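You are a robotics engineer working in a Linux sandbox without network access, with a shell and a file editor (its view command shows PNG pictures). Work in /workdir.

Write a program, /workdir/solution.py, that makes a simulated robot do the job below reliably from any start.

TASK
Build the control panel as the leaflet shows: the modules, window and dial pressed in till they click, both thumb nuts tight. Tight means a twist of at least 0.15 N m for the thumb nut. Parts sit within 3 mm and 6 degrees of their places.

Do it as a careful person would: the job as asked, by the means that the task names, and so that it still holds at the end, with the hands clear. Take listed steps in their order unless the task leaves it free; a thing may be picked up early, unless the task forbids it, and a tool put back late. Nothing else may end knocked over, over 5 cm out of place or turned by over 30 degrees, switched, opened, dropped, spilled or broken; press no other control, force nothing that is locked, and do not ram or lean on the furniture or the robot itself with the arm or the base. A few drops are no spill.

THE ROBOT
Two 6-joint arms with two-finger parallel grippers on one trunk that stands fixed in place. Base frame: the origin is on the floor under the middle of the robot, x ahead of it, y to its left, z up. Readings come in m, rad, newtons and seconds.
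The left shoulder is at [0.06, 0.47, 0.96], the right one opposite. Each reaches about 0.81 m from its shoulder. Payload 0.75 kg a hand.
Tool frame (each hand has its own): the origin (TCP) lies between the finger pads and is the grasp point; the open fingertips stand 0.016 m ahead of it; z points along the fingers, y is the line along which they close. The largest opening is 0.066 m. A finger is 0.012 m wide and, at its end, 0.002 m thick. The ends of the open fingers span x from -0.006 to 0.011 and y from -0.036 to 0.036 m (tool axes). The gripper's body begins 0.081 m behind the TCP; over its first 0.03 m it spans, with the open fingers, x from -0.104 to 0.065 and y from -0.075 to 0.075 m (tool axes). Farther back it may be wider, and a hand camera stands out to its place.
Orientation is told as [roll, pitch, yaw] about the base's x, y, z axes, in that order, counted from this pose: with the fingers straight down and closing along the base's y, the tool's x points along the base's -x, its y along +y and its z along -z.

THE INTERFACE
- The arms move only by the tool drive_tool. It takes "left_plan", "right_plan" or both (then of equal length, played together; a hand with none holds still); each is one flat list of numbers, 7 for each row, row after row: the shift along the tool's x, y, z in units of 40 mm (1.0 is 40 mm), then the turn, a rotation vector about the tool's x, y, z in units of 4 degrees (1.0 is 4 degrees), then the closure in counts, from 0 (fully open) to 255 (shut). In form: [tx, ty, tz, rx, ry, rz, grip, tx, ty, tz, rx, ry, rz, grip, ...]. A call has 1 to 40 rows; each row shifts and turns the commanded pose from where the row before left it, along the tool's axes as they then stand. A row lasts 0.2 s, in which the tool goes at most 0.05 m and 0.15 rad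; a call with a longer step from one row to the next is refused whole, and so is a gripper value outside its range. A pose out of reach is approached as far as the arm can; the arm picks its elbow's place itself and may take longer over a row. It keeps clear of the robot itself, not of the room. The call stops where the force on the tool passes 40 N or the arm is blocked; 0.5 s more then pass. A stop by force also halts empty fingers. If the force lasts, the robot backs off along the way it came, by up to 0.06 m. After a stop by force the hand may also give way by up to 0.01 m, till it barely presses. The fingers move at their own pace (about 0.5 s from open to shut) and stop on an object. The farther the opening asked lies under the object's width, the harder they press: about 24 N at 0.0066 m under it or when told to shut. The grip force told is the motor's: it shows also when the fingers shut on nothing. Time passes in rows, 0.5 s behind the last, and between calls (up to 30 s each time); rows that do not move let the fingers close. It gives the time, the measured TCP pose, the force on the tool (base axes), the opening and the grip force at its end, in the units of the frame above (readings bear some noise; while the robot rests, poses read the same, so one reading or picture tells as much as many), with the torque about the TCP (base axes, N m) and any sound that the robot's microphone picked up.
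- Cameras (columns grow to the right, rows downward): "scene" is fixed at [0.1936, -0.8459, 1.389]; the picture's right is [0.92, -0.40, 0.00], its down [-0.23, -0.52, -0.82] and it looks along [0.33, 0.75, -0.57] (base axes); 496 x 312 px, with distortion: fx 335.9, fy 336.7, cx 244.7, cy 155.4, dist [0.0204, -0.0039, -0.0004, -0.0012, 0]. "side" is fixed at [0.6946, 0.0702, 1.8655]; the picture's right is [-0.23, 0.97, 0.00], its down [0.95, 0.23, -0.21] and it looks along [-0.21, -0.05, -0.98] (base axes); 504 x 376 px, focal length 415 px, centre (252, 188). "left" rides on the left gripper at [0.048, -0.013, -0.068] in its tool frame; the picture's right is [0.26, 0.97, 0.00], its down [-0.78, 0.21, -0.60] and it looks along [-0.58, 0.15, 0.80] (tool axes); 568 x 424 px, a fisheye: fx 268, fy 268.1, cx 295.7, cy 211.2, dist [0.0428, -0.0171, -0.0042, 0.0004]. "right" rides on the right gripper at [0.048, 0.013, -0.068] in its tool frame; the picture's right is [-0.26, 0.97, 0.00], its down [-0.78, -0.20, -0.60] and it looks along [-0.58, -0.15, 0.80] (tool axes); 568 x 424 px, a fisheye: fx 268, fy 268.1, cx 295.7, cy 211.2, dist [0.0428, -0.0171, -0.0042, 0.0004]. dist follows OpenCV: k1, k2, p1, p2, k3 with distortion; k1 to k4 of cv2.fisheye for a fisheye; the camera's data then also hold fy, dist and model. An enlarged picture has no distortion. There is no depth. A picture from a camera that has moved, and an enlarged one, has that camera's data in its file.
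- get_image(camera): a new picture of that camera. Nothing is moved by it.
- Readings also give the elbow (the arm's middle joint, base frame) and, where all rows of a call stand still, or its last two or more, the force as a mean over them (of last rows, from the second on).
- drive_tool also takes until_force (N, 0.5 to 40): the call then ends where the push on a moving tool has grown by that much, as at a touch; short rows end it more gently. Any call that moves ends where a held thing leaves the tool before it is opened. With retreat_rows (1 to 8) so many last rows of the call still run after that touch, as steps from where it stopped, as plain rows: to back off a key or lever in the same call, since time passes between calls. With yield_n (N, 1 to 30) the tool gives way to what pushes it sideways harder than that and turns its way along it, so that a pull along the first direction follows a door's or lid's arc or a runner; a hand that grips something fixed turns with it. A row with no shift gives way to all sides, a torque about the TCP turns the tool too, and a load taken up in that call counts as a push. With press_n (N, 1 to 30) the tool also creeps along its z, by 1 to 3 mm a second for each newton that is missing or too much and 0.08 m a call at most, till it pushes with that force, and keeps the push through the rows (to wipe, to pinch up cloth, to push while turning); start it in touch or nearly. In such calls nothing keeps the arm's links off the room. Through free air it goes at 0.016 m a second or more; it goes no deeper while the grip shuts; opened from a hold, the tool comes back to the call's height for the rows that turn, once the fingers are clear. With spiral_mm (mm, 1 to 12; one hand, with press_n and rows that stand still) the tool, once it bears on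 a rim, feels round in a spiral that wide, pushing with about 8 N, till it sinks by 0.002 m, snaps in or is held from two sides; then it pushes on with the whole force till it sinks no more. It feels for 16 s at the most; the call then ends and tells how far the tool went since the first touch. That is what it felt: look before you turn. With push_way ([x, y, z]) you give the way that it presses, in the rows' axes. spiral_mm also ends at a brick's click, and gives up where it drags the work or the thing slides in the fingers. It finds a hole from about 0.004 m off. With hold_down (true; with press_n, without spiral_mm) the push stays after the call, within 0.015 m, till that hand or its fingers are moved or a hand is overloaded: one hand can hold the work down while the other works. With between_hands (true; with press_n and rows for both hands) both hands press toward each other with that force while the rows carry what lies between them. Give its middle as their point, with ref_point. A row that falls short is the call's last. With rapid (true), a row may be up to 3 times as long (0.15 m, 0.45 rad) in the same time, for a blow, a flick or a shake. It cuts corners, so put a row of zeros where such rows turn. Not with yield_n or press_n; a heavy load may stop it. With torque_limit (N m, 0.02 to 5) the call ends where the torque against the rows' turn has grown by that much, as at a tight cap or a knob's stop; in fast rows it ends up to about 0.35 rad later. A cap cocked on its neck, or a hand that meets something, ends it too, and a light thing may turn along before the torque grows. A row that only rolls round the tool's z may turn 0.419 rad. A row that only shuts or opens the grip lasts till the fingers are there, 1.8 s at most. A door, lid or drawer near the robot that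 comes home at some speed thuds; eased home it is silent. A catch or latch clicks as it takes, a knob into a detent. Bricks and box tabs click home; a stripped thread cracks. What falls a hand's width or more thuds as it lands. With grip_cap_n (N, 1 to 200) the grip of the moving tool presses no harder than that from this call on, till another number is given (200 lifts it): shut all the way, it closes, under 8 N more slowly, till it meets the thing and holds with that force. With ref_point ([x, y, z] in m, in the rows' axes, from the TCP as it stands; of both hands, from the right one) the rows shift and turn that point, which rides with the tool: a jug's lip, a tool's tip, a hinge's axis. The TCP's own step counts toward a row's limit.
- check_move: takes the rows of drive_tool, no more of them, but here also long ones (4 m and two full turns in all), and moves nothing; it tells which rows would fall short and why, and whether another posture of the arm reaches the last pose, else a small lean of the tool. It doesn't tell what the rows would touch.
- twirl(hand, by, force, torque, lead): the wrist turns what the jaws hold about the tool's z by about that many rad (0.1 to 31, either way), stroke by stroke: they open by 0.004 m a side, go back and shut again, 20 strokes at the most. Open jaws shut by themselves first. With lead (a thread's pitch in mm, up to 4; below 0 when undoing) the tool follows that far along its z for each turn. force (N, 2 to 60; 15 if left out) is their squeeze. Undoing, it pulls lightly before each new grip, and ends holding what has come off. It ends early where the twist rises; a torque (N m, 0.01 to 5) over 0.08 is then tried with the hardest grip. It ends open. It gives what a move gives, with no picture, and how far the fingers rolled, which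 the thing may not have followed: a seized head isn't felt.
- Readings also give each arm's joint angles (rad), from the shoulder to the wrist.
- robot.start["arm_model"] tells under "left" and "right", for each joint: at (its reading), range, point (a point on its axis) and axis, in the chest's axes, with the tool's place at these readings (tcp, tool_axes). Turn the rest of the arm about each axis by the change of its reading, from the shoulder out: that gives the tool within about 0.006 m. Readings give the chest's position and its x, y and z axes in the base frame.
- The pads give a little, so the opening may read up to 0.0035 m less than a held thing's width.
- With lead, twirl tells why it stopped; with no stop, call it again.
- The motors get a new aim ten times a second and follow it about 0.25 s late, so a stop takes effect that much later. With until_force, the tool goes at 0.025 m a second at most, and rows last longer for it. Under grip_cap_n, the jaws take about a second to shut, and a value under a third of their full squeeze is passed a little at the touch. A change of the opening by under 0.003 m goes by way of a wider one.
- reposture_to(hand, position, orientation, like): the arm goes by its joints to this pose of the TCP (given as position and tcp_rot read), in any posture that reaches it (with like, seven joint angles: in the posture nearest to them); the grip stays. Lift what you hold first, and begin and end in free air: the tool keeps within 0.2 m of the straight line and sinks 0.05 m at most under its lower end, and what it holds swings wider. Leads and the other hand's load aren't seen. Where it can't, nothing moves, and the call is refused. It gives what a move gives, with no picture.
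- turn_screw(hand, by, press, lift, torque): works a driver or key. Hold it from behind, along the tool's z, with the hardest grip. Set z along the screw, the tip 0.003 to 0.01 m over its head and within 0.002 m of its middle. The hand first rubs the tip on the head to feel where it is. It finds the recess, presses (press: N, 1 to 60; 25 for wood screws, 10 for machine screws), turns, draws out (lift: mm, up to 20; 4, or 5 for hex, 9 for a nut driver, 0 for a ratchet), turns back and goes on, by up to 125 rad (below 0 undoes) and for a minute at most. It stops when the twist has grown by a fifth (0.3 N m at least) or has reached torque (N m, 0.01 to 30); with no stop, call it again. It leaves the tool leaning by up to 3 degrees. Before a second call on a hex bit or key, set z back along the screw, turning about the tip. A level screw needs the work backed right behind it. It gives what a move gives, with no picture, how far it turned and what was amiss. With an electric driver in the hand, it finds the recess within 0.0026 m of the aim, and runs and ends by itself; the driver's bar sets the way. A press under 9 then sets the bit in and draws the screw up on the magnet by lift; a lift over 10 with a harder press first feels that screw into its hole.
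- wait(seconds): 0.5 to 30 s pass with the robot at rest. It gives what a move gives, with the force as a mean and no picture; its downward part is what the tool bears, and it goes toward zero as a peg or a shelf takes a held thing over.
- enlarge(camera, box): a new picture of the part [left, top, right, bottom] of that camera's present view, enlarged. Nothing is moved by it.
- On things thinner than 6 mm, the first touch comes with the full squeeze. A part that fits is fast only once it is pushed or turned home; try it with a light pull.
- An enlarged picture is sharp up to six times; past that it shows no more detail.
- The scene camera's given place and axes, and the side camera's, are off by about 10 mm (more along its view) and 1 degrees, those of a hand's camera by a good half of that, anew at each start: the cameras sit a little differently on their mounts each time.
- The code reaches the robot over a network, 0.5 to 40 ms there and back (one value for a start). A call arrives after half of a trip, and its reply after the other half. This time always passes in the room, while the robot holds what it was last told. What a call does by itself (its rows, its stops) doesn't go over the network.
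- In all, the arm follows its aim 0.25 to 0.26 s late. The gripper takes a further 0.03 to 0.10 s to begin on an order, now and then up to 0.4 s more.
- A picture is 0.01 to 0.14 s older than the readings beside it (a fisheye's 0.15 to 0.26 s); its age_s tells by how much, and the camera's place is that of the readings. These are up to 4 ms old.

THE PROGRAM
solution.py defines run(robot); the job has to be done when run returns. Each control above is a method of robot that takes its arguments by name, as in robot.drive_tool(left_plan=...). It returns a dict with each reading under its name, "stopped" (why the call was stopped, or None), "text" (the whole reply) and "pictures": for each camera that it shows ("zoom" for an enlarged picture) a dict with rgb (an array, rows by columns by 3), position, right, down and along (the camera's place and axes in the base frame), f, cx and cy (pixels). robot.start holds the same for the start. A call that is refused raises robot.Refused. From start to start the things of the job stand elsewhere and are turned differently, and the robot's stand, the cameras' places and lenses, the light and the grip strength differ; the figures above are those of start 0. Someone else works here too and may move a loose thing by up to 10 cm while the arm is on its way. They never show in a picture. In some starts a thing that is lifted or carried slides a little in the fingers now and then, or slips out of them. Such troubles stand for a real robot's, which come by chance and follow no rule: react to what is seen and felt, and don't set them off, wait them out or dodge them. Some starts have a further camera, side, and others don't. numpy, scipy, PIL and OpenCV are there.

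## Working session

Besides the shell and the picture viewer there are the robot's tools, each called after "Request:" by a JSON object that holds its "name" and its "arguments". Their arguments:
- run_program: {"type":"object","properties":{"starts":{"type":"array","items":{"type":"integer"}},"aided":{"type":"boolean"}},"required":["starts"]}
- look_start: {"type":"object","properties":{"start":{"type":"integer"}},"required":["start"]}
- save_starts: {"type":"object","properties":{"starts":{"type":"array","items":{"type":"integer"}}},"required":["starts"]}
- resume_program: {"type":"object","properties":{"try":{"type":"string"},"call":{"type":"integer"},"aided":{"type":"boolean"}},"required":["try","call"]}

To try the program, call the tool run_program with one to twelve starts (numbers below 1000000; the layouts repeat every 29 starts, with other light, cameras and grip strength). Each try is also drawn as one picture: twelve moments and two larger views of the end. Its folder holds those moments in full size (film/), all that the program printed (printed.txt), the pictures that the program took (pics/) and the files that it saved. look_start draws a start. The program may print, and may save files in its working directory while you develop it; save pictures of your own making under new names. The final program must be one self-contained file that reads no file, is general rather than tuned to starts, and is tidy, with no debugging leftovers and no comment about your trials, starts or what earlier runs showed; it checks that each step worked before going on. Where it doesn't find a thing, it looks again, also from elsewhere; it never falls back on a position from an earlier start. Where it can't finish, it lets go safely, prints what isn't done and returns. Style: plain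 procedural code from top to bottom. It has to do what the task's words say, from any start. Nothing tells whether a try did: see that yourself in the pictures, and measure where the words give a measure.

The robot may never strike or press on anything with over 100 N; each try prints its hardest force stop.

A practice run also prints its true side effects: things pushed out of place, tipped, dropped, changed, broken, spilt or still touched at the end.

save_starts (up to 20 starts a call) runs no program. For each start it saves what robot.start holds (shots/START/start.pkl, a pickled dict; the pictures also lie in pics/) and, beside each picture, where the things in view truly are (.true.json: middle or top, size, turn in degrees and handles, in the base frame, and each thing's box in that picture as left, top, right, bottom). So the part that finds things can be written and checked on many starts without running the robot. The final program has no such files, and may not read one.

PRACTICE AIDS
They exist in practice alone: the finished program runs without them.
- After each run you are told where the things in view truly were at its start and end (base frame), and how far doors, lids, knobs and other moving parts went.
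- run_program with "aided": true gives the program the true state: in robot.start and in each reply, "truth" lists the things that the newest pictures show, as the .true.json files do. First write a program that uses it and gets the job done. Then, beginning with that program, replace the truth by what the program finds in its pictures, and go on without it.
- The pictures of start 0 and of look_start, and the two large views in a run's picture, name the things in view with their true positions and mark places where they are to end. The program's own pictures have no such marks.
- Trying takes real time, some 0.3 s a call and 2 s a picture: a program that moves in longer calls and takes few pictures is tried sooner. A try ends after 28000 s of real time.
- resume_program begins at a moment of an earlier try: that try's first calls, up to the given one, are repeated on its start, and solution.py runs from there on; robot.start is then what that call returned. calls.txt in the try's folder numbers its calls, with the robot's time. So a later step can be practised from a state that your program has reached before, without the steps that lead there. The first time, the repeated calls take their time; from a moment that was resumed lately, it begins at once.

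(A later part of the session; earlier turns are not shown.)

```bash
cd /workdir; cat src/50_looking.py src/60_knowing.py
```

```text
# ---------------------------------------------------------------- looking with the hands

REACH = 0.585


def finger_shape(gap):
    """The fingers' outline as the hand's own camera sees it."""
    rows = []
    for side in (-1, 1):
        corner = on_finger(FINGER, side, gap)
        for i, j, outward, face, count in ((0, 4, -X, -side * Y, 24), (0, 1, Z, -side * Y, 10), (2, 6, side * Y, X, 24)):
            for point in np.linspace(corner[i], corner[j], 2 * count + 1)[1::2]:
                rows.append([*point, *unit(corner[j] - corner[i]), *outward, *face, 0, -1, 1])
    return {"edges": np.array(rows), "solids": []}


def picture_pose(picture):
    axes = np.transpose([picture["right"], picture["down"], picture["along"]])
    return frame(turn(turn_vector(axes)), picture["position"])


def camera_mount(arm, errors):
    return nudged(arm["mount"], errors[6:])


def look(arm, points, margin=0.0):
    """An enlarged picture of the points, and of margin metres round them, ready for fitting."""
    lens = arm["lens"]
    mount = camera_mount(arm, arm["errors"])
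    seen = carry(inverse(tool_pose(arm) @ mount), np.atleast_2d(points))
    angle = np.arctan2(np.linalg.norm(seen[:, :2], axis=1), seen[:, 2])[:, None].clip(0, 1.2)
    radius = lens["f"] * angle * np.polyval([*lens["dist"][::-1], 1], angle ** 2)
    pixels = [lens["cx"], lens["cy"]] + radius * unit(seen[:, :2])
    border = lens["f"] * np.arctan(margin / np.linalg.norm(seen, axis=1, keepdims=True))
    height, width = lens["rgb"].shape[:2]
    low = np.clip((pixels - border).min(0), [50, 0], [width - 110, height - 80])
    high = np.clip((pixels + border).max(0), low + 80, [width - 30, height])
    picture = arm["robot"].enlarge(camera=arm["name"], box=[float(v) for v in (*low, *high)])["pictures"]["zoom"]
    aim = arm["angles"] + arm["lag"]
    arm["angles"] = solve(arm, picture_pose(picture) @ inverse(arm["mount"]), arm["angles"])
    arm["lag"] = aim - arm["angles"]
    view = dict(make_view(picture, tool_pose(arm) @ mount), target=np.atleast_2d(points).mean(0), white=arm["white"])
    covered = np.zeros(view["free"].shape, np.uint8)
    for side in (-1, 1):
        for piece in (FINGER, KNUCKLE):
            corners = project(view, carry(inverse(mount), on_finger(piece, side, arm["gap"])))
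            cv2.fillConvexPoly(covered, cv2.convexHull(corners.clip(-2e4, 2e4).astype(np.int32)), 1)
    view["free"] = cv2.distanceTransform(1 - covered, cv2.DIST_L2, 3) > 2 + 0.006 * view["f"]
    return view


def stretch(arm, poses):
    """How far the wrist lies from the shoulder."""
    return np.linalg.norm(poses[..., :3, 3] - TOOL_LENGTH * poses[..., :3, 2] - arm["shoulder"], axis=-1)


def viewpoint(arm, target, distance, twist=0.0, lean=-12.0, roll=0.0, slant=20.0):
    """A pose in reach from which the camera sees the target, slant degrees off the fingers' direction.

    The tool leans outward by lean degrees, or by more where the target is too far for that.
    """
    eye = camera_mount(arm, arm["errors"])[:3, 3]
    spot = eye + distance * (np.cos(slant * DEG) * Z - np.sin(slant * DEG) * unit(eye * [1, 1, 0]))
    outward = unit((target - arm["shoulder"]) * [1, 1, 0])
    for lean in np.arange(lean, 60, 2):
        leaning = (lean * np.cross(-Z, outward) + roll * outward) * DEG
        pose = posed(arm, target, leaning, twist * DEG)
        pose = shifted(pose, target - carry(pose, spot))
        if stretch(arm, pose) < REACH - 0.015:
            break
    return pose


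def park(arm):
    """Takes the arm up and aside, clear of the other one."""
    get_in_step(arm)
    pose = tool_pose(arm)
    wrist = carry(pose, -TOOL_LENGTH * Z) - arm["shoulder"]
    raised = unit(wrist * [1, 1, 0]) * min(np.linalg.norm(wrist[:2]), 0.53) + max(wrist[2], 0.13) * Z
    home = posed(arm, arm["shoulder"] + [0.28, 0, 0.02], np.zeros(3), 0.0)
    if np.linalg.norm(difference(home, pose)[:3]) > 0.04:
        move(arm, shifted(pose, raised - wrist), home)


# ---------------------------------------------------------------- calibration

BENCH_GUESS = 0.75
# Views of the board: distance, twist, lean, roll, slant.
CALIBRATION_VIEWS = [(0.24, 0, -10, 0, 20), (0.22, 35, 5, 8, 20), (0.20, 80, -5, 18, 22), (0.21, 135, 22, 0, 18),
                     (0.18, 45, 22, -14, 12), (0.21, -25, -12, -16, 22), (0.20, -85, 12, 0, 20)]


def green_patch(view):
    """Poses at which the largest green patch of the picture could be the board."""
    red, green, blue = np.log(view["smooth"] + 6).transpose(2, 0, 1)
    lit = green > np.median(green)
    patch = (green - red > np.median((green - red)[lit]) + 0.2) & (green - blue > np.median((green - blue)[lit]) + 0.1)
    labels, count = ndimage.label(ndimage.binary_closing(ndimage.binary_opening(patch), iterations=4))
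    if not count:
        return []
    pixels = np.argwhere(labels == 1 + np.argmax(np.bincount(labels.ravel())[1:]))[:, ::-1]
    middle, sides, angle = cv2.minAreaRect(on_level(view, pixels, BENCH_GUESS + 0.01)[:, :2].astype(np.float32))
    yaw = angle * DEG + (np.pi / 2 if sides[1] > sides[0] else 0)
    eye = view["pose"][:3, 3]
    return [frame(turn(Z * (yaw + half)), eye + scale * ([*middle, BENCH_GUESS + 0.01] - eye))
            for scale in (1, 0.296 / max(*sides, 0.15)) for half in (0, np.pi)]


def calibrate(arms, sightings, board):
    """The joints' zero errors, the cameras' mounting errors and the board's pose that explain the sightings."""
    scale = np.r_[np.tile(np.r_[np.array([2, 1, 1, 3, 3, 3]) * DEG, [6 * MM] * 3, [0.7 * DEG] * 3], len(arms)),
                  [50 * MM] * 3, 2 * DEG, 2 * DEG, 20 * DEG]
    level = frame(turn(Z * yaw_of(board)), board[:3, 3])

    def misfits(x):
        x = x * scale
        result = []
        for k, angles, seen, weights in sightings:
            errors = x[12 * k:12 * k + 12]
            camera = camera_mount(arms[k], errors)
            if angles is not None:
                camera = inverse(nudged(level, x[-6:])) @ chain(arms[k], angles + errors[:6])[0] @ camera
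            misfit = weights @ difference(camera @ seen, np.eye(4))
            result.append(misfit / (1 + misfit @ misfit / 25) ** 0.25)
        return np.r_[np.concatenate(result), x / scale]

    start = np.r_[np.concatenate([arm["errors"] for arm in arms]), difference(board, level)]
    x = least_squares(misfits, start / scale, max_nfev=8).x * scale
    for k, arm in enumerate(arms):
        arm["errors"] = x[12 * k:12 * k + 12]
    return nudged(level, x[-6:])


def sighting(view, found, noise):
    """A fitted pose in the camera's frame, and weights for its misfit in the thing's own axes."""
    axes = np.kron(np.eye(2), found["pose"][:3, :3])
    doubt = np.linalg.inv(axes.T @ found["information"] @ axes + np.eye(6)) + noise
    return inverse(view["pose"]) @ found["pose"], np.linalg.cholesky(np.linalg.inv(doubt)).T


def sight_fingers(arm, views):
    """Sightings of the fingers in (view, gap) pairs, at the one place that suits all the views best."""
    pairs = [(dict(view, pose=arm["mount"], free=np.ones_like(view["free"]), maps={}), finger_shape(gap)) for view, gap in views]
    guesses = [seek(*pair, np.eye(4), shift, 0, tilt=0.7)["pose"] for pair in pairs for shift in (8, 16)]
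    fits = max(([fit(*pair, guess, spread(2, 0.5), reach=6) for pair in pairs] for guess in guesses),
               key=lambda fits: sum(found["share"] for found in fits))
    note(" fingers", np.array([10 * found["share"] for found in fits]))
    return [sighting(view, found, spread(0.15, 0.1)) for (view, _), found in zip(pairs, fits) if found["share"] > 0.7]


def find_board(arm):
    for aside in (0.0, 0.2, -0.2):
        target = np.array([0.45, aside, BENCH_GUESS])
        move(arm, viewpoint(arm, target, 0.34, twist=np.sign(arm["shoulder"][1]) * 45), rest=2)
        guesses = green_patch(look(arm, target, 0.4))
        if guesses:
            view = look(arm, carry(guesses[0], BOARD["corners"]), 0.03)
            found = max((seek(view, BOARD, guess, 25, 4) for guess in guesses), key=lambda f: f["share"])
            if found["share"] > 0.55:
                return found["pose"]
    raise RuntimeError("the circuit board isn't found")


def calibrate_arms(arms):
    """Each hand looks at the board and at its own fingers from several sides. Gives the board's pose."""
    sightings = []
    for arm in arms[::-1]:
        park(arm)
    for k, arm in enumerate(arms):
        park(arms[1 - k])
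        side = np.sign(arm["shoulder"][1])
        expected = find_board(arm)
        board = board if k else expected
        good, views = 0, []
        for n, (distance, twist, lean, roll, slant) in enumerate(CALIBRATION_VIEWS):
            arm["grip"] = 90 * (n % 2)
            target = expected[:3, 3] + side * 0.05 * Y
            move(arm, viewpoint(arm, target, distance, side * twist, lean, side * roll, slant), rest=2)
            view = look(arm, [target, carry(tool_pose(arm), np.array([-0.06, 0, 0.12]))], 0.12)
            views.append((view, arm["gap"]))
            found = seek(view, BOARD, expected, *((20, 3) if good < 3 else (8, 0)))
            if found["share"] > 0.55:
                sightings.append((k, arm["angles"], *sighting(view, found, spread(0.5, 0.13))))
                expected = board = calibrate(arms, sightings, board)
                good += 1
        fingers = sight_fingers(arm, views)
        if good < 4 or not fingers:
            raise LookupError(f"the {arm['name']} hand doesn't see the circuit board and its fingers well enough")
        sightings += [(k, None, *seen) for seen in fingers]
        board = calibrate(arms, sightings, board)
    return board


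# ---------------------------------------------------------------- keeping track of the things

def new_thing(name, pose=None):
    return dict(KINDS[name], name=name, pose=pose, seat=None, failed=[])


def things_named(bench, name):
    return [thing for thing in bench["things"] if thing["name"] == name]


def middle_of(thing):
    return carry(thing["pose"], thing["model"]["middle"])


def is_large(thing):
    return thing["model"]["radius"] > 0.1


def neighbours(bench, thing, pose):
    """The things that may hide some of the thing at that pose."""
    return [(other["model"], other["pose"]) for other in bench["things"]
            if other is not thing and other["pose"] is not None
            and np.linalg.norm(other["pose"][:3, 3] - pose[:3, 3]) < thing["model"]["radius"] + other["model"]["radius"] + 0.04]


def nearest_arm(bench, point):
    return min(bench["arms"], key=lambda arm: np.linalg.norm(point - arm["shoulder"])
               + 0.3 * np.linalg.norm(point - tool_pose(arm)[:3, 3]))


def travel(bench, arm, pose):
    """Takes the tool and its load over all obstacles to the pose, or as near above it as there is room."""
    for other in bench["arms"]:
        if other is not arm:
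            park(other)
    hold, start = bench["hold"], tool_pose(arm)
    points = np.vstack([hand_points(gap) for gap in (arm["gap"], FULL_GAP * (1 - arm["grip"] / 255))])
    if hold:
        points = np.vstack([points, carry(inverse(hold["grip"]), hold["thing"]["model"]["skin"])])
    heights = widened(height_map(bench, [hold["thing"]] if hold else []), 15)

    def least_height(tool):
        spots = carry(tool, points)
        return tool[2, 3] + (heights[cells(spots)] - spots[:, 2]).max()

    top = max(least_height(tool) for tool in between(arm, start, pose, 0.4)) + 0.018
    over = [shifted(tool, max(top - tool[2, 3], 0) * Z) for tool in (start, pose)]
    move(arm, *over, pose, rest=2)
    if hold:
        hold["thing"]["pose"] = tool_pose(arm) @ inverse(hold["grip"])


def look_at(bench, arm, target, distance, margin, twist=0.0, lean=-5.0):
    """Takes an open hand's camera to about that distance from the target, and looks."""
    heights = widened(height_map(bench), 15)
    for distance in distance + np.arange(0, 0.1, 0.01):
        pose = viewpoint(arm, target, distance, twist, lean, slant=17)
        points = carry(pose, hand_points(FULL_GAP))
        if (points[:, 2] > heights[cells(points)] + 0.012).all():
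            break
    set_gap(arm, FULL_GAP)
    travel(bench, arm, pose)
    return look(arm, target, margin)


def survey(bench, shift=0.0, twist=0.0):
    """Pictures of the whole bench from above."""
    targets = [carry(bench["station"], np.array([x + shift, y, 0]))
               for x in np.arange(-0.45, 0.5, 0.18) for y in (-0.13, 0.04)]
    views = []
    for arm in bench["arms"][::-1]:
        for target in sorted((t for t in targets if t[1] * arm["shoulder"][1] > 0), key=lambda t: abs(t[1])):
            x, y, _ = target - arm["shoulder"]
            views.append(look_at(bench, arm, target, 0.29, 0.16, twist - np.arctan2(y, x) / DEG))
    return views


def is_taken(bench, thing, pose):
    """Whether something else is known to be where the thing is guessed to be."""
    middle = carry(pose, thing["model"]["middle"])
    x, y, _ = carry(inverse(bench["station"]), middle)
    if y < -0.27 or bench["fixtures"][cells(middle)] > bench["station"][2, 3] + 0.012:
        return True
    if any(np.hypot(*(body["section"][0][:2] - [x, y])) < 4 * MM for body in STATION["solids"]):
        return True
    if any(name == thing["name"] and np.linalg.norm((spot - middle)[:2]) < 0.01 for name, spot in bench["mistakes"]):
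        return True
    return not is_large(thing) and any(
        (np.abs(carry(inverse(other["pose"]), middle) - other["model"]["middle"]) < other["model"]["size"] / 2
         + 0.02 * np.abs(other["pose"][2, :3])).all()
        for other in bench["things"] if other["pose"] is not None and not (bench["begun"] and is_large(other)))


def search(bench, views, things):
    """Gives the things the most convincing poses that the views show for them."""
    options = []
    for name in dict.fromkeys(thing["name"] for thing in things):
        alike, guesses = [thing for thing in things if thing["name"] == name], []
        thing = alike[0]
        for score, pose in scan([views] if is_large(thing) else [[view] for view in views], thing, bench["station"]):
            known = any(np.linalg.norm(difference(pose, other)[:3]) < 8 * MM for _, other in guesses)
            if len(guesses) < len(alike) + 7 and not known and not is_taken(bench, thing, pose):
                guesses.append((score, pose))
        for score, guess in guesses[:1 if is_large(thing) else None]:
            support, pose = (1, guess) if is_large(thing) else identify(views, thing, guess, neighbours(bench, thing, guess))
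            if score + support > 1.3:
                options.append((score + support + 0.4 * (thing["model"]["radius"] > 0.02), alike, pose))
    for score, alike, pose in sorted(options, key=lambda option: -option[0]):
        thing = next((thing for thing in alike if thing["pose"] is None), None)
        if thing and not is_taken(bench, thing, pose):
            thing["pose"] = pose
            note(" search", thing["name"], score, middle_of(thing) / MM)


def take_stock(robot):
    """Calibrates the arms, and finds the station and the things on it."""
    arms = [make_arm(robot, name) for name in ("right", "left")]
    board = calibrate_arms(arms)
    station = frame(turn(-Z * np.pi / 2), board[:3, 3] + [0.137, 0, -0.009])
    bench = {"arms": arms, "station": station, "hold": None, "mistakes": [], "sounds": [], "clicks due": 0, "begun": False,
             "fixtures": np.full(MAP_SPOTS.shape[:2], station[2, 3], np.float32),
             "things": [new_thing("housing"), new_thing("circuit board", board)] + [new_thing(s[0]) for s in STEPS[1:]]}
    for arm in arms:
        arm["rack"], arm["sounds"] = station @ RACK_CORNER, bench["sounds"]
    views = survey(bench)
    station = bench["station"] = scan([views], KINDS["station"], station, np.arange(-110, -70, 0.5) * DEG)[0][1]
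    bench["fixtures"] = ground(station, MAP_SPOTS).astype(np.float32)
    stamp(bench["fixtures"], STATION, station)
    stamp(bench["fixtures"], LEAFLET, station @ LEAFLET_STAND)
    x, y = np.mgrid[-0.44:0.44:0.01, -0.21:0.1:0.01].reshape(2, -1)
    mat = carry(station, np.c_[x, y, 0 * x][np.abs(x) > 0.16])
    for arm in arms:
        arm["rack"] = station @ RACK_CORNER
        seen = [(view, pixels_of(view, mat)) for view in views if view["white"] is arm["white"]]
        colours = np.log(np.vstack([sample(v["smooth"], p[None])[0, in_sight(v, p)] for v, p in seen]) + 6)
        arm["white"][:] = np.median(colours - colours[:, 1:2], 0) + np.percentile(colours[:, 1], 70)
        note("arm", arm["errors"][:6] / DEG, arm["errors"][6:] / U, np.exp(arm["white"]))
    for large in (True, False):
        search(bench, views, [t for t in bench["things"] if t["pose"] is None and is_large(t) == large])
    return bench


def close_guesses(thing, pose, thorough):
    """The poses to try for a thing that lies about where the pose is."""
    model = thing["model"]
    if is_large(thing):
        tilts = (0, -3, 3, -6, 6, -10, 10)[:7 if thorough else 3]
        return [nudged(pose, np.r_[rise * MM * Z, pose[:3, :3] @ [2 * a, b, yaw] * DEG])
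                for rise in (0, 7, -7) for a in tilts for b in tilts for yaw in (0, -1.5, 1.5)]
    spot, foot = carry(pose, model["middle"]), carry(pose, model["skin"])[:, 2].min()
    return [pose] + [resting(model, rotation, spot, foot) for rotation in orientations(thing, 15 if thorough else 90)]


def tidied(thing, pose):
    """Of the poses that look alike, one with its top up, and if it is round, with its y level."""
    if thing["reversible"] and pose[2, 2] < 0:
        pose = reoriented(thing["model"], pose, pose[:3, :3] @ turn(np.pi * X))
    if not thing["folds"]:
        pose = pose @ frame(turn(Z * np.arctan2(pose[2, 1], pose[2, 0])))
    return pose


def with_mark(view, pose):
    """The dial's pose turned so that its y points to the red mark."""
    yaws = np.arange(0, 360) * DEG
    spots = np.array([8.5, 11, 14, 17, 19.5])[:, None, None] * np.c_[-np.sin(yaws), np.cos(yaws), 0 * yaws] + 18.7 * Z
    red, green, blue = np.log(sample(view["smooth"], pixels_of(view, carry(pose, spots * MM))) + 20).mean(0).T
    redness = ndimage.gaussian_filter1d(red - green, 4, mode="wrap")
    return pose @ frame(turn(Z * yaws[redness.argmax()])) if np.ptp(redness) > 0.04 else pose


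def with_dot(view, pose):
    """The buzzer's pose with its top at the end that has the light dot, or None if neither end shows."""
    facing = unit(view["pose"][:3, 3] - pose[:3, 3]) @ pose[:3, 2]
    ends = [pose, reoriented(BUZZER, pose, pose[:3, :3] @ turn(np.pi * X))][::1 if facing > 0 else -1]
    ring = rim((np.array([0, 0, 1, 1]), True), 0.4)[0]
    spots = (np.array([0.6, 3.6])[:, None, None] * ring + 15 * Z) * MM
    dot, face = np.median(np.log(sample(view["smooth"], pixels_of(view, carry(ends[0], spots))).mean(2) + 6), axis=1)
    note(" dot", facing, dot - face)
    return ends[int(dot - face < 0.15)] if abs(facing) > 0.3 else None


def grounded(bench, view, thing, pose):
    """The pose slid along the line of sight so that the thing neither floats nor sinks into the bench."""
    skin = carry(pose, thing["model"]["skin"])
    floating = (skin[:, 2] - widened(height_map(bench, [thing]), 6)[cells(skin)]).min() - 3 * MM
    sunk = ground(bench["station"], skin + 0.01 * unit(skin - pose[:3, 3])).min() - skin[:, 2].min() - 4 * MM
    sight = view["pose"][:3, 3] - pose[:3, 3]
    return shifted(pose, sight / sight[2] * (max(sunk, 0) - max(floating, 0)))


def examine(bench, thing):
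    """Looks closely at where the thing should be, if need be from several sides. Tells whether it is there."""
    arm, pose, radius, earlier = nearest_arm(bench, middle_of(thing)), thing["pose"], thing["model"]["radius"], []
    for twist, lean in ((0, 0), (70, 12), (-70, 12), (0, 22)):
        view = look_at(bench, arm, carry(pose, thing["model"]["middle"]), 0.14 + 0.7 * radius, radius + 0.022, twist, lean)
        others = neighbours(bench, thing, pose)
        score, found = recognise(view, thing, close_guesses(thing, pose, False), 12, others)
        if score < 0.75:
            score, found = max((score, found), recognise(view, thing, close_guesses(thing, pose, True), 12, others),
                               key=lambda r: r[0] + 0.06 * (r[1] is found))
        found = with_dot(view, found) if thing["name"] == "buzzer" else found
        if found is None:
            continue
        found = tidied(thing, found if is_large(thing) else grounded(bench, view, thing, found))
        note(" examine", thing["name"], arm["name"], score, (carry(found, thing["model"]["middle"]) - middle_of(thing)) / MM,
             "tilt", np.arccos(found[2, 2]) / DEG, "foot", (carry(found, thing["model"]["skin"])[:, 2].min() - bench["station"][2, 3]) / MM)
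        show(view, thing["model"], found, others, score)
        agreed = any(np.linalg.norm(found[:3, 3] - other[:3, 3]) < 5 * MM and found[:3, 2] @ other[:3, 2] > 0.98 for other in earlier)
        if score > 0.72 and found[2, 2] > 0.98 or score > 0.55 and agreed:
            thing["pose"] = with_mark(view, found) if thing["name"] == "dial" else found
            return True
        if score > 0.55:
            earlier += [reoriented(thing["model"], found, (found @ other)[:3, :3]) for other in thing["alike"][:2]]
            pose = found
    return False


def find(bench, thing):
    """Makes sure of the thing's pose: looks where it was, then round there, then over the whole bench."""
    last = None if thing["pose"] is None else middle_of(thing)
    if last is not None and examine(bench, thing):
        return
    for attempt in range(last is None, 3):
        if attempt:
            views = survey(bench, 0.09 * attempt - 0.135, 60 * attempt - 90)
        else:
            last[2] = bench["station"][2, 3]
            views = [look_at(bench, nearest_arm(bench, last), last, 0.27, 0.16, twist) for twist in (-45, 45)]
        bench["mistakes"] = []
        for _ in range(2):
            thing["pose"] = None
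            search(bench, views, [thing])
            if thing["pose"] is None:
                break
            if examine(bench, thing):
                return
            bench["mistakes"].append((thing["name"], middle_of(thing)))
    thing["pose"] = None
    raise LookupError(f"the {thing['name']} isn't found")


def place_panel(bench, pose):
    """Moves the housing and all that is fitted to it."""
    for thing in bench["things"]:
        if thing["seat"] is not None:
            thing["pose"] = pose @ thing["seat"]


def panel_top(bench):
    """The uppermost large part of the panel."""
    return [thing for thing in bench["things"] if thing["seat"] is not None and is_large(thing)][-1]


def sight_panel(bench, view):
    """Brings the panel's pose up to date from a view. Tells whether the view shows it."""
    top = panel_top(bench)
    others = neighbours(bench, top, top["pose"])
    level = frame(turn(Z * yaw_of(top["pose"])), top["pose"][:3, 3])
    for shift, angle, needed in ((7, 1.5, 0.75), (24, 9, 0.55)):
        found = seek(view, top["model"], level, shift, angle, others, 0.3)
        note(" panel", found["share"], difference(found["pose"], level) / U)
        doubt = np.linalg.inv(found["information"] + np.linalg.inv(spread(10, [0.3, 0.3, 1])))
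        if found["share"] > needed and np.trace(doubt[:3, :3]) < (1.5 * MM) ** 2 and found["pose"][2, 2] > 0.999:
            place_panel(bench, found["pose"] @ inverse(top["seat"]))
            show(view, top["model"], found["pose"], others, found["share"])
            return True
    show(view, top["model"], found["pose"], others, found["share"])
    return False


def find_panel(bench):
    """Looks at the panel from above, and seeks it if it has been moved. Gives the view."""
    top = panel_top(bench)
    for twist in (0, 60, -60):
        view = look_at(bench, nearest_arm(bench, middle_of(top)), middle_of(top), 0.26, 0.2, twist)
        if sight_panel(bench, view):
            return view
        yaws = yaw_of(top["pose"]) + np.arange(-45, 45, 1.5) * DEG
        for score, pose in scan([[view]], top, shifted(bench["station"], top["seat"][2, 3] * Z), yaws)[:1]:
            if score > 0.6:
                place_panel(bench, pose @ inverse(top["seat"]))
    raise LookupError("the housing isn't found")


def find_front(bench):
    """Turns the housing's frame so that its front is the long wall with the light label."""
    housing = bench["things"][0]
    find(bench, housing)
    if housing["pose"][0, 1] < 0:
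        housing["pose"] = housing["pose"] @ frame(turn(np.pi * Z))
    x, z = np.mgrid[-60:61:2, 6:15:2] * MM
    wall = carry(housing["pose"], np.dstack([x, 0 * x - 51 * MM, z]))
    view = look_at(bench, nearest_arm(bench, wall[30, 2]), wall[30, 2], 0.2, 0.08, lean=25)
    light = np.log(sample(view["smooth"], pixels_of(view, wall)).mean(2) + 6)
    contrast = np.median(light[np.abs(x) < 0.024]) - np.median(light[np.abs(x) > 0.032])
    note(" label", contrast)
    housing["seat"] = np.eye(4)
    if contrast < 0.2:
        housing["pose"] = housing["pose"] @ frame(turn(np.pi * Z))
```

```bash
cd /workdir; cat src/70_handling.py src/80_job.py; cat dev/log.py
```

```text
# ---------------------------------------------------------------- picking up and putting down

def approach(arm, pose, tolerance, *lead_in):
    """Comes to the pose by way of the offsets in lead_in, and corrects its aim till it is within tolerance mm."""
    move(arm, *[shifted(pose, offset * MM) for offset in lead_in], pose, pace=0.4, rest=1)
    blocked = 0
    for attempt in range(5):
        miss = difference(pose, tool_pose(arm))
        note("  approach", miss[:3] / MM, np.round(arm["lag"] * 1e3))
        if np.linalg.norm(miss[:3]) < (tolerance + 0.25 * attempt) * MM:
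            return
        blocked += miss[2] < -3.5 * MM
        if blocked > 1:
            raise RuntimeError("something is in the way")
        move(arm, nudged(pose, 0.15 * miss))


def relax(arm, rest=0):
    """Leaves the tool where it is, with no push."""
    push(arm, [(tool_pose(arm), -0.5 * Z)], rest)


def lift(arm, height, rest=0):
    pose = tool_pose(arm)
    move(arm, shifted(pose, 2 * MM * Z), shifted(pose, 0.3 * height * Z), shifted(pose, height * Z), pace=0.4, rest=rest)


def grasp(bench, thing, choice):
    """Closes the fingers on the thing, after a last look at it from just above."""
    arm = choice["arm"]
    set_gap(arm, choice["gap"])
    travel(bench, arm, shifted(thing["pose"] @ choice["reach"], 0.035 * Z))
    if thing["seat"] is not None:
        seen = sight_panel(bench, look(arm, carry(thing["pose"] @ choice["reach"], PAD), 0.12))
    else:
        target = carry(thing["pose"] @ choice["reach"], PAD) if is_large(thing) else middle_of(thing)
        view, others = look(arm, target, min(thing["model"]["radius"], 0.1) + 0.02), neighbours(bench, thing, thing["pose"])
        score, pose = recognise(view, thing, [shifted(thing["pose"], z * MM * Z) for z in (0, -3, 3)], 9, others)
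        note(" hover", score, difference(pose, thing["pose"]) / U)
        show(view, thing["model"], pose, others, score)
        seen = score > 0.5
        thing["pose"] = pose if seen else thing["pose"]
    if not seen:
        raise RuntimeError(f"the {thing['name']} isn't where it was")
    approach(arm, thing["pose"] @ choice["reach"], 1.8, 25 * Z)
    set_gap(arm, 0)
    drive(arm, [], 3)
    note(" gap", arm["gap"] / MM, choice["width"] / MM)
    if not choice["width"] - 4 * MM < arm["gap"] < choice["width"] + 6 * MM:
        release(bench, arm, choice["gap"])
        raise RuntimeError(f"the fingers missed the {thing['name']}")


def release(bench, arm, gap):
    """Opens the fingers where they are, and lifts them clear."""
    hold, bench["hold"] = bench["hold"], None
    relax(arm)
    if hold:
        hold["thing"]["pose"] = tool_pose(arm) @ inverse(hold["grip"])
    set_gap(arm, gap)
    drive(arm, [], 3)
    lift(arm, 0.035)


def check_hold(bench):
    """Measures how the thing lies in the fingers."""
    hold = bench["hold"]
    arm, thing = hold["arm"], hold["thing"]
    if arm["gap"] < hold["width"] - 4 * MM:
        raise RuntimeError(f"the {thing['name']} has slipped out of the fingers")
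    pad = carry(tool_pose(arm), PAD)
    target = pad if is_large(thing) else carry(tool_pose(arm) @ inverse(hold["grip"]), thing["model"]["middle"])
    view = look(arm, target, min(thing["model"]["radius"], 0.1) + 0.012)
    tool = tool_pose(arm)
    for pitches, cants in (((0, -4, 4), (0, -4, 4)), (np.arange(-45, 46, 5), np.arange(-30, 31, 5))):
        turns = [turn(np.array([cant, pitch, 0]) * DEG) for pitch in pitches for cant in cants]
        guesses = [tool @ frame(rotation, PAD - rotation @ PAD) @ inverse(hold["grip"]) for rotation in turns]
        score, pose = recognise(view, thing, guesses, 7)
        note(" hold", score, difference(inverse(tool) @ pose, inverse(hold["grip"])) / U)
        if score > 0.7:
            break
    show(view, thing["model"], pose, (), score)
    if score < 0.45:
        raise RuntimeError(f"the {thing['name']} can't be made out between the fingers")
    thing["pose"], hold["grip"] = pose, inverse(pose) @ tool


def set_down(bench, pose):
    """Puts the held thing down at about that pose."""
    hold = bench["hold"]
    arm, tool = hold["arm"], pose @ hold["grip"]
    move(arm, shifted(tool, 8 * MM * Z), shifted(tool, 4 * MM * Z), shifted(tool, -MM * Z), pace=0.15, rest=1)
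    for _ in range(3):
        before = tool_pose(arm)
        move(arm, shifted(before, -3 * MM * Z))
        if before[2, 3] - tool_pose(arm)[2, 3] < 1.2 * MM:
            break
    note(" set down", difference(tool_pose(arm), tool) / U)
    release(bench, arm, opening(hold["width"], 7))


def let_go(bench):
    """Ends a try that went wrong: puts down what is held, and lifts the hands clear."""
    hold = bench["hold"]
    if hold:
        arm, thing = hold["arm"], hold["thing"]
        thing["pose"] = tool_pose(arm) @ inverse(hold["grip"])
        try:
            relax(arm, rest=2)
            if arm["gap"] > 3 * MM:
                pose = best_stopover(bench, hold, hold["stops"])[1]
                travel(bench, arm, shifted(pose @ hold["grip"], 0.02 * Z))
                set_down(bench, pose)
            else:
                middle = middle_of(thing)
                thing["pose"] = resting(thing["model"], thing["pose"][:3, :3], middle, height_map(bench, [thing])[cells(middle)])
        except RuntimeError:
            release(bench, arm, opening(hold["width"], 5))
        bench["hold"] = None
    for arm in bench["arms"]:
        if tool_pose(arm)[2, 3] < bench["station"][2, 3] + 0.06:
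            lift(arm, 0.04)


# ---------------------------------------------------------------- fitting parts to their seats

# How far above its seat a part first meets the socket or the peg that it goes into or over, in mm.
ENTRY = {"circuit board": 22, "selector switch": 4.7, "display": 4.7, "buzzer": 3.9, "coding plug": 4.7, "relay": 4.7,
         "grey button": 9.9, "green button": 9.9, "red button": 9.9, "light ring": 24, "fascia": 15, "thumb nut": 12,
         "dial": 12, "window": 4.5}
# For the parts that go over pegs: the radius of the peg, the height of the hole's mouth in the part, and its tipping.
PEGS = {"circuit board": (6, 0, 0.27), "light ring": (3, 0, 0.15), "fascia": (3, 10, 0.12), "thumb nut": (3, 0, 0.15),
        "dial": (3, 0, 0.15)}
CLICKING = ("selector switch", "display", "buzzer", "coding plug", "relay", "window", "dial")


def height_over(hold, goal):
    """How far the held thing is above the goal, in mm."""
    return ((tool_pose(hold["arm"]) @ inverse(hold["grip"]))[2, 3] - goal[2, 3]) / MM


def entry_pose(thing, goal, way, tipping, ahead, height):
    """The part's pose so many mm along its way and over the seat's rim, tipped so that the rims dip into each other."""
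    (_, _, *half), _ = thing["model"]["solids"][0]["section"]
    if thing["name"] in PEGS:
        radius, mouth, angle = PEGS[thing["name"]]
        pivot, slope = np.r_[-radius * way, mouth] * MM, -angle * way
    else:
        pivot, slope = np.r_[way * half, 0], way * MM / half
    rotation = turn(tipping * np.array([-slope[1], slope[0], 0]))
    return goal @ frame(rotation, pivot - rotation @ pivot + np.r_[ahead * way, ENTRY[thing["name"]] + height] * MM)


def entry_way(hold, goal, zones):
    """The direction in which to slide the part in: clear of obstacles, and one in which the arm is stiff."""
    arm, thing = hold["arm"], hold["thing"]
    inward = unit((arm["shoulder"] - goal[:3, 3]) @ goal[:3, :2])
    if thing["folds"]:
        ways = np.array([[x * (not is_large(thing)), y] for x in (-1, 1) for y in (-1, 1)])
    else:
        ways = [turn(Z * angle * DEG)[:2, :2] @ inward for angle in range(0, 360, 30)]

    def cost(way):
        tools = np.array([entry_pose(thing, goal, way, 1, ahead, 0) for ahead in (-9, 2)]) @ hold["grip"]
        along = unit(way) @ inward
        return strain(arm, tools).max() + crowding(zones, tools[1], hold["width"]) - 1.5 * along ** 2

    return min(ways, key=cost)


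def slide_in(bench, goal):
    """Draws the tipped part along till the rims catch, and rights it."""
    hold = bench["hold"]
    arm, thing = hold["arm"], hold["thing"]
    way = entry_way(hold, goal, danger_zones(height_map(bench, [thing])))
    forward = unit(goal[:3, :2] @ way)

    def tool_at(*place):
        return entry_pose(thing, goal, way, *place) @ hold["grip"]

    back, dip = (-3, -2) if thing["name"] in PEGS else (-4, -3)
    if thing["name"] == "circuit board":
        back, dip = -5, -4.5
        approach(arm, tool_at(1, 0, 18), 1.5)
        move(arm, tool_at(1, 0, 7), tool_at(1, back, 2), pace=0.1)
    else:
        approach(arm, tool_at(1, back - 1, 4), 2, 8 * Z)
    # Tipping, way and height in mm, and the pushes down and forward in N.
    drawing = [(1, back, 0, 0, 0), *[(1, ahead, dip, 0, 0.5) for ahead in np.linspace(back, 3.5, 6)]]
    righting = [(tipping, 3.5, min(dip, -3), 1, 1) for tipping in (0.8, 0.6, 0.4, 0.2, 0, -0.12)] + [(0, 3, -4, 1, 0)]
    for stages in (drawing[:2], drawing[2:], righting):
        reply = push(arm, [(tool_at(*place), along * forward - down * Z) for *place, down, along in stages])
        note(" slid", forward[:2], difference(tool_pose(arm) @ inverse(hold["grip"]), entry_pose(thing, goal, way, stages[-1][0], 0, 0))[:3] / MM, reply[arm["name"] + "_ft_force"][2])


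def lower(bench, goal, enough):
    """Lowers the part to the goal, circling where it is held up. Tells whether it has got within enough mm of it."""
    hold = bench["hold"]
    arm, radius = hold["arm"], 0
    while radius < 4 and not (hold["thing"]["name"] in CLICKING and clicks_missing(bench) <= 0):
        start, height = tool_pose(arm), height_over(hold, goal)
        angles = np.linspace(0, 2 * np.pi, 11 if radius else 1)
        drop = np.clip(height + 1, 2.5, 3 if radius else 6)
        shifts = [*np.c_[radius * np.cos(angles), radius * np.sin(angles), 0 * angles - drop / 2], -drop * Z]
        reply = push(arm, [(shifted(start, shift * MM), 0.5 * unit(shift * [1, 1, 0]) - 2 * Z) for shift in shifts], 1)
        note(" down", radius, difference(tool_pose(arm) @ inverse(hold["grip"]), goal) / U, reply[arm["name"] + "_ft_force"][2])
        sunk = height - height_over(hold, goal)
        if height - sunk < enough and (sunk < drop - 1 or height - sunk < 0.5):
            break
        radius = radius + 1.2 if sunk < 1 else 0
    return radius < 4


def clicks_missing(bench):
    return bench["clicks due"] - bench["sounds"].count("snap") + bench["sounds"].count("pop")


def press_down(bench, arm):
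    """Presses ever harder till all the clicks that are due have been heard."""
    tool = tool_pose(arm)
    for force in (10, 15, 20, 25):
        if clicks_missing(bench) > 0:
            push(arm, [(tool, -(force - 3) * Z), (tool, -force * Z)], 1)
            note("  press", force, difference(tool_pose(arm), tool)[:3] / MM)


def tighten(arm):
    """Runs the held nut down its stud till it is tight. Tells whether it is."""
    for _ in range(6):
        reply = arm["robot"].twirl(hand=arm["name"], by=31, force=15, torque=0.25, lead=1)
        take_readings(arm, reply)
        arm["lag"] = np.zeros(6)
        note(" twirl", tool_pose(arm)[:3, 3] / MM, arm["gap"] / MM)
        if reply["stopped"]:
            return True
    return False


def goals_of(bench, thing, seat):
    """The poses in which the thing sits right on the seat."""
    goal = bench["things"][0]["pose"] @ seat
    turns = thing["alike"][:1 if thing["name"] == "dial" else None]
    return np.array([reoriented(thing["model"], goal, (goal @ other)[:3, :3]) for other in turns])


def hover_over(thing, goal, grip, height=32):
    """The tool's pose so many mm over the seat's entry, drawn back till the camera sees the seat past the part."""
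    tool = goal @ grip
    return shifted(tool, ((ENTRY[thing["name"]] + height) * Z - 0.4 * height * unit(tool[:3, 0] * [1, 1, 0])) * MM)


def put_in_seat(bench, seat, which):
    """Brings the held part into its seat, and presses or turns it home."""
    hold = bench["hold"]
    arm, thing = hold["arm"], hold["thing"]
    name = thing["name"]
    for attempt in range(1 if is_large(thing) else 3):
        over = hover_over(thing, goals_of(bench, thing, seat)[which], hold["grip"])
        if attempt:
            lift(arm, 0.015)
            move(arm, over, rest=2)
        else:
            travel(bench, arm, over)
        check_hold(bench)
        if not is_large(thing) and not sight_panel(bench, look(arm, goals_of(bench, thing, seat)[0][:3, 3], 0.11)):
            raise RuntimeError("the panel isn't where it was")
        goal = goals_of(bench, thing, seat)[which]
        if goal[2, 2] < 0:
            which, upright = which - 1, goals_of(bench, thing, seat)[which - 1]
            goal, hold["grip"] = upright, inverse(upright) @ goal @ hold["grip"]
        slide_in(bench, goal)
        if name == 'thumb nut' or lower(bench, goal, 3.5 if name == "fascia" else ENTRY[name] / 2):
            break
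        truth(arm, name)
    else:
        raise RuntimeError(f"the {name} doesn't go into its seat")
    if name in CLICKING:
        press_down(bench, arm)
    if name == "thumb nut":
        thing["fast"] = tighten(arm)
    release(bench, arm, opening(hold["width"], 3))
    truth(arm, name)


def is_on_panel(bench, thing):
    return (np.abs(carry(inverse(bench["things"][0]["pose"]), middle_of(thing))[:2]) < [0.17, 0.07]).all()


def carry_toward_seat(bench, thing, seat):
    """Takes the part into its seat, or to the next stopover on the way."""
    thing["origin"], thing["fast"] = thing["pose"], False
    choice, stops = plan_route(bench, thing, goals_of(bench, thing, seat))
    if choice["cost"] >= HOPELESS:
        raise RuntimeError(f"there is no way to grip the {thing['name']}")
    arm, reach = choice["arm"], thing["pose"] @ choice["reach"]
    note(" plan", arm["name"], choice["cost"], "lean", np.arccos(min(1, -reach[2, 2])) / DEG, "width", choice["width"] / MM, "stretch", stretch(arm, reach) / MM)
    goal = goals_of(bench, thing, seat)[0]
    if is_large(thing) and strain(arm, goal @ choice["grip"]) < 15 and not is_on_panel(bench, thing):
        set_gap(arm, FULL_GAP)
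        travel(bench, arm, hover_over(thing, goal, choice["grip"], 110))
        if not sight_panel(bench, look(arm, goal[:3, 3], 0.2)):
            raise RuntimeError("the panel isn't where it was")
    stale = is_large(thing) and is_on_panel(bench, thing)
    thing["failed"].append(reach[:3, :3])
    grasp(bench, thing, choice)
    hold = bench["hold"] = dict(choice, thing=thing, stops=stops)
    lift(arm, 0.03, 2)
    check_hold(bench)
    zones = danger_zones(height_map(bench, [thing]))
    (cost,), (which,) = seating_costs(arm, thing, goals_of(bench, thing, seat), hold["grip"][None], [hold["width"]], zones)
    detour, pose = best_stopover(bench, hold, stops)
    note(" seat cost", cost, "detour", detour)
    if cost < detour + 1.5 and not stale:
        put_in_seat(bench, seat, which)
    else:
        travel(bench, arm, shifted(pose @ hold["grip"], 0.02 * Z))
        check_hold(bench)
        set_down(bench, pose)
    thing["failed"].pop()


# ---------------------------------------------------------------- the job

def handiest_place(bench, seats, leeway):
    """Where the panel can be slid to so that the seats lie best in reach, and how much better that is."""
    housing = bench["things"][0]
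    pose, station = housing["pose"], bench["station"]
    heights = height_map(bench, [thing for thing in bench["things"] if thing["seat"] is not None])
    room = cv2.distanceTransform((np.abs(heights - station[2, 3]) < MM).astype(np.uint8), cv2.DIST_L2, 3) * CELL
    border = carry(pose, rim(HOUSING["solids"][0]["section"], 4 * MM)[0])
    x, y = np.mgrid[-0.25:0.251:0.005, -0.06:0.031:0.005].reshape(2, -1)
    shifts = np.vstack([np.zeros(3), np.c_[x, y, 0 * x] @ station[:3, :3].T])
    spots = carry(pose, np.array(seats) * MM) + shifts[:, None]
    spans = np.min([np.linalg.norm((spots - arm["shoulder"])[..., :2], axis=2) for arm in bench["arms"]], 0)
    costs = ((np.maximum(spans - 0.565, 0) / leeway) ** 2).mean(1) + np.linalg.norm(shifts, axis=1) / 0.2
    needed = min(room[cells(border)].min() - MM, 8 * MM)
    for i in np.argsort(costs):
        if room[cells(border + np.linspace(0, shifts[i], 30)[:, None])].min() >= needed:
            return shifted(pose, shifts[i]), costs[0] - costs[i]


def slide_panel(bench, target):
    """Grips a bare stud and slides the panel toward the target pose."""
    housing = bench["things"][0]
    grips = grips_of(housing)[0]
    zones = danger_zones(height_map(bench, [housing]))
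    way = np.linalg.norm((target @ grips - housing["pose"] @ grips)[:, :2, 3], axis=1)
    onward = np.array([strain(arm, target @ grips) for arm in bench["arms"]]) + (way.max() - way) / 0.003
    choice = best_grip(bench, housing, onward, zones)
    arm = choice["arm"]
    note(" slide panel", arm["name"], choice["cost"], difference(target, housing["pose"]) / U)
    grasp(bench, housing, choice)
    step = difference(target, housing["pose"]) * [1, 1, 0, 0, 0, 1]
    grip = inverse(housing["pose"]) @ tool_pose(arm)
    try:
        move(arm, nudged(housing["pose"], step) @ grip, pace=0.15)
        place_panel(bench, nudged(housing["pose"], step))
    finally:
        release(bench, arm, choice["gap"])
    find_panel(bench)
    note(" slid panel", difference(target, housing["pose"]) / U)


def bring_into_reach(bench, seats, leeway):
    for _ in range(4):
        target, gain = handiest_place(bench, seats, leeway)
        if gain < 0.15:
            break
        slide_panel(bench, target)


def is_seated(bench, thing, seat):
    misses = [difference(thing["pose"], goal) for goal in goals_of(bench, thing, seat)]
    miss = min(misses, key=lambda m: np.linalg.norm(m[3:]))
    if not thing["folds"] and thing["name"] != "dial":
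        miss[5] = 0
    note(" seated?", miss / U)
    if is_large(thing):
        ends = carry(inverse(bench["things"][0]["pose"] @ seat) @ thing["pose"], np.c_[POST_SPOTS, [0, 0]] * MM)
        return np.linalg.norm(miss[:2]) < 0.025 and abs(miss[5]) < 10 * DEG and np.abs(ends[:, 2]).max() < 5 * MM
    return np.linalg.norm(miss[:3]) < 3.5 * MM and np.linalg.norm(miss[3:]) < 5 * DEG


def fit_part(bench, number):
    """Does one step of the leaflet, looking and trying again till it is done."""
    name, place = STEPS[number]
    seat = frame(None, np.array(place) * MM)
    spot = carry(bench["things"][0]["pose"], seat[:3, 3])
    loose = [thing for thing in things_named(bench, name) if thing["seat"] is None]
    thing = min(loose, key=lambda t: 9 if t["pose"] is None else np.linalg.norm(middle_of(t) - spot))
    bench["clicks due"] += name in CLICKING
    for attempt in range(5):
        try:
            note("STEP", number, name, attempt, "call", calls(bench))
            if name == "thumb nut":
                bring_into_reach(bench, [place], 0.015)
            elif number == 1:
                bring_into_reach(bench, [place for _, place in STEPS], 0.07)
            find(bench, thing)
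            if np.linalg.norm(difference(thing["pose"], bench["things"][0]["pose"] @ seat)[:3]) < 0.03:
                arm = nearest_arm(bench, middle_of(thing))
                if not is_large(thing) and not sight_panel(bench, look(arm, middle_of(thing), 0.14)):
                    find_panel(bench)
                if is_seated(bench, thing, seat):
                    thing["seat"] = seat
                    place_panel(bench, panel_top(bench)["pose"] @ inverse(panel_top(bench)["seat"]))
                    note("DONE", name, thing.get("fast"), clicks_missing(bench))
                    bench["clicks due"] -= clicks_missing(bench)
                    return
            carry_toward_seat(bench, thing, seat)
        except RuntimeError as trouble:
            note("TROUBLE", str(trouble)[:150])
            let_go(bench)
            if "panel" in str(trouble):
                find_panel(bench)
    raise LookupError(f"the {name} doesn't get into its seat")


def run(robot):
    robot = Log(robot)
    bench = take_stock(robot)
    find_front(bench)
    bench["begun"] = True
    for number in ONLY:
        try:
            fit_part(bench, number)
        except LookupError as trouble:
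            note("GIVE UP", trouble)
            if number == 0 or robot.last["time"] > 1300:
                break
    for arm in bench["arms"]:
        park(arm)


import pickle, time, os
np.set_printoptions(precision=2,suppress=True,linewidth=200)
LOG=[]
class Log:
    def __init__(s,robot):
        s.r=robot; s.start=robot.start; s.Refused=robot.Refused; s.f=open('log.pkl','wb'); s.put('start',{},robot.start); s.last=robot.start; s.n=0; s.shown=0; LOG.append(s)
    def put(s,name,kw,r):
        q={k:(v if k!='pictures' else {c:{a:b for a,b in p.items() if a!='rgb'} for c,p in v.items()}) for k,v in r.items()}
        pickle.dump((name,kw,q,time.time()),s.f); s.f.flush()
    def __getattr__(s,name):
        def f(**kw):
            r=getattr(s.r,name)(**kw); s.put(name,kw,r); s.n+=1
            if 'left_position' in r:
                s.last=r
                x=[l for l in r['text'].split('\n') if l.strip() and not l.startswith(('left_','right_','time','chest','left joints','right joints','stops so far'))]
                if x and name not in('enlarge','get_image'): note('   TEXT',' | '.join(x)[:400])
            return r
        return f
U=np.repeat([MM,DEG],3)
def note(*a): print(LOG[0].n,*[('%.2f'%x if isinstance(x,(float,np.floating)) else ' '.join(str(np.round(x,1)).split()) if isinstance(x,np.ndarray) else x) for x in a],file=open('notes.txt','a'))
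def calls(bench):
    b=dict(bench,fixtures=None,arms=[dict(a,robot=None) for a in bench['arms']],things=[{k:v for k,v in t.items() if k not in KINDS[t['name']]} for t in bench['things']])
    pickle.dump(b,open('state%04d.pkl'%LOG[0].n,'wb'))
    return '%d t=%d cpu=%d'%(LOG[0].n,LOG[0].last['time'],time.process_time())
def show(view,model,pose,others,score):
    pickle.dump((LOG[0].n,[k for k in KINDS if KINDS[k]['model'] is model],pose,[([k for k in KINDS if KINDS[k]['model'] is m][0],p) for m,p in others],score),open('shown.pkl','ab'))
    im=(255*(np.clip(view['smooth'],0,255)/255)**.7).astype(np.uint8)[...,::-1].copy()
    for u in outline(view,model,pose,others,limit=900)['pixels']: cv2.circle(im,tuple(int(x) for x in np.round(u*16)),12,(255,0,255),-1,cv2.LINE_AA,4)
    cv2.putText(im,'%d %.2f'%(LOG[0].n,score),(4,28),0,1,(0,255,255),2); cv2.imwrite('v%04d.jpg'%LOG[0].n,im)
def truth(arm,name):
    if 'truth' not in arm['robot'].start: return
    T=arm['robot'].get_image(camera='side' if 'side' in arm['robot'].start['pictures'] else 'scene')['truth']
    H=[t for t in T if t['name']=='panel housing']; C=[t for t in T if t['name'].replace('push ','').replace(' module','')==name]
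    if H and C:
        H=H[0]; t=min(C,key=lambda t:np.linalg.norm(t['centre']-tool_pose(arm)[:3,3])); d=turn(-Z*H['yaw']*DEG)@(np.array(t['centre'])-H['centre'])
        note('   TRUE',name,d[:2]/MM,'foot',(t['foot_top_z'][0]-.749)/MM,'yaw',t['yaw']-H['yaw'],'tilt',t['tilt'],'housing',H['centre'][:2],H['yaw'])
def resume(robot,blob,n,aided):
    import base64
    b=pickle.loads(base64.b64decode(blob)); robot.n=n
    if aided: robot.start=dict(robot.start,truth=[],pictures={})
    for a in b['arms']: a['robot']=robot
    b['things']=[dict(KINDS[t['name']],**t) for t in b['things']]; K=b['station']
    F=b['fixtures']=ground(K,MAP_SPOTS).astype(np.float32); stamp(F,STATION,K); stamp(F,LEAFLET,K@LEAFLET_STAND); robot.last={'time':0}
    return b
```

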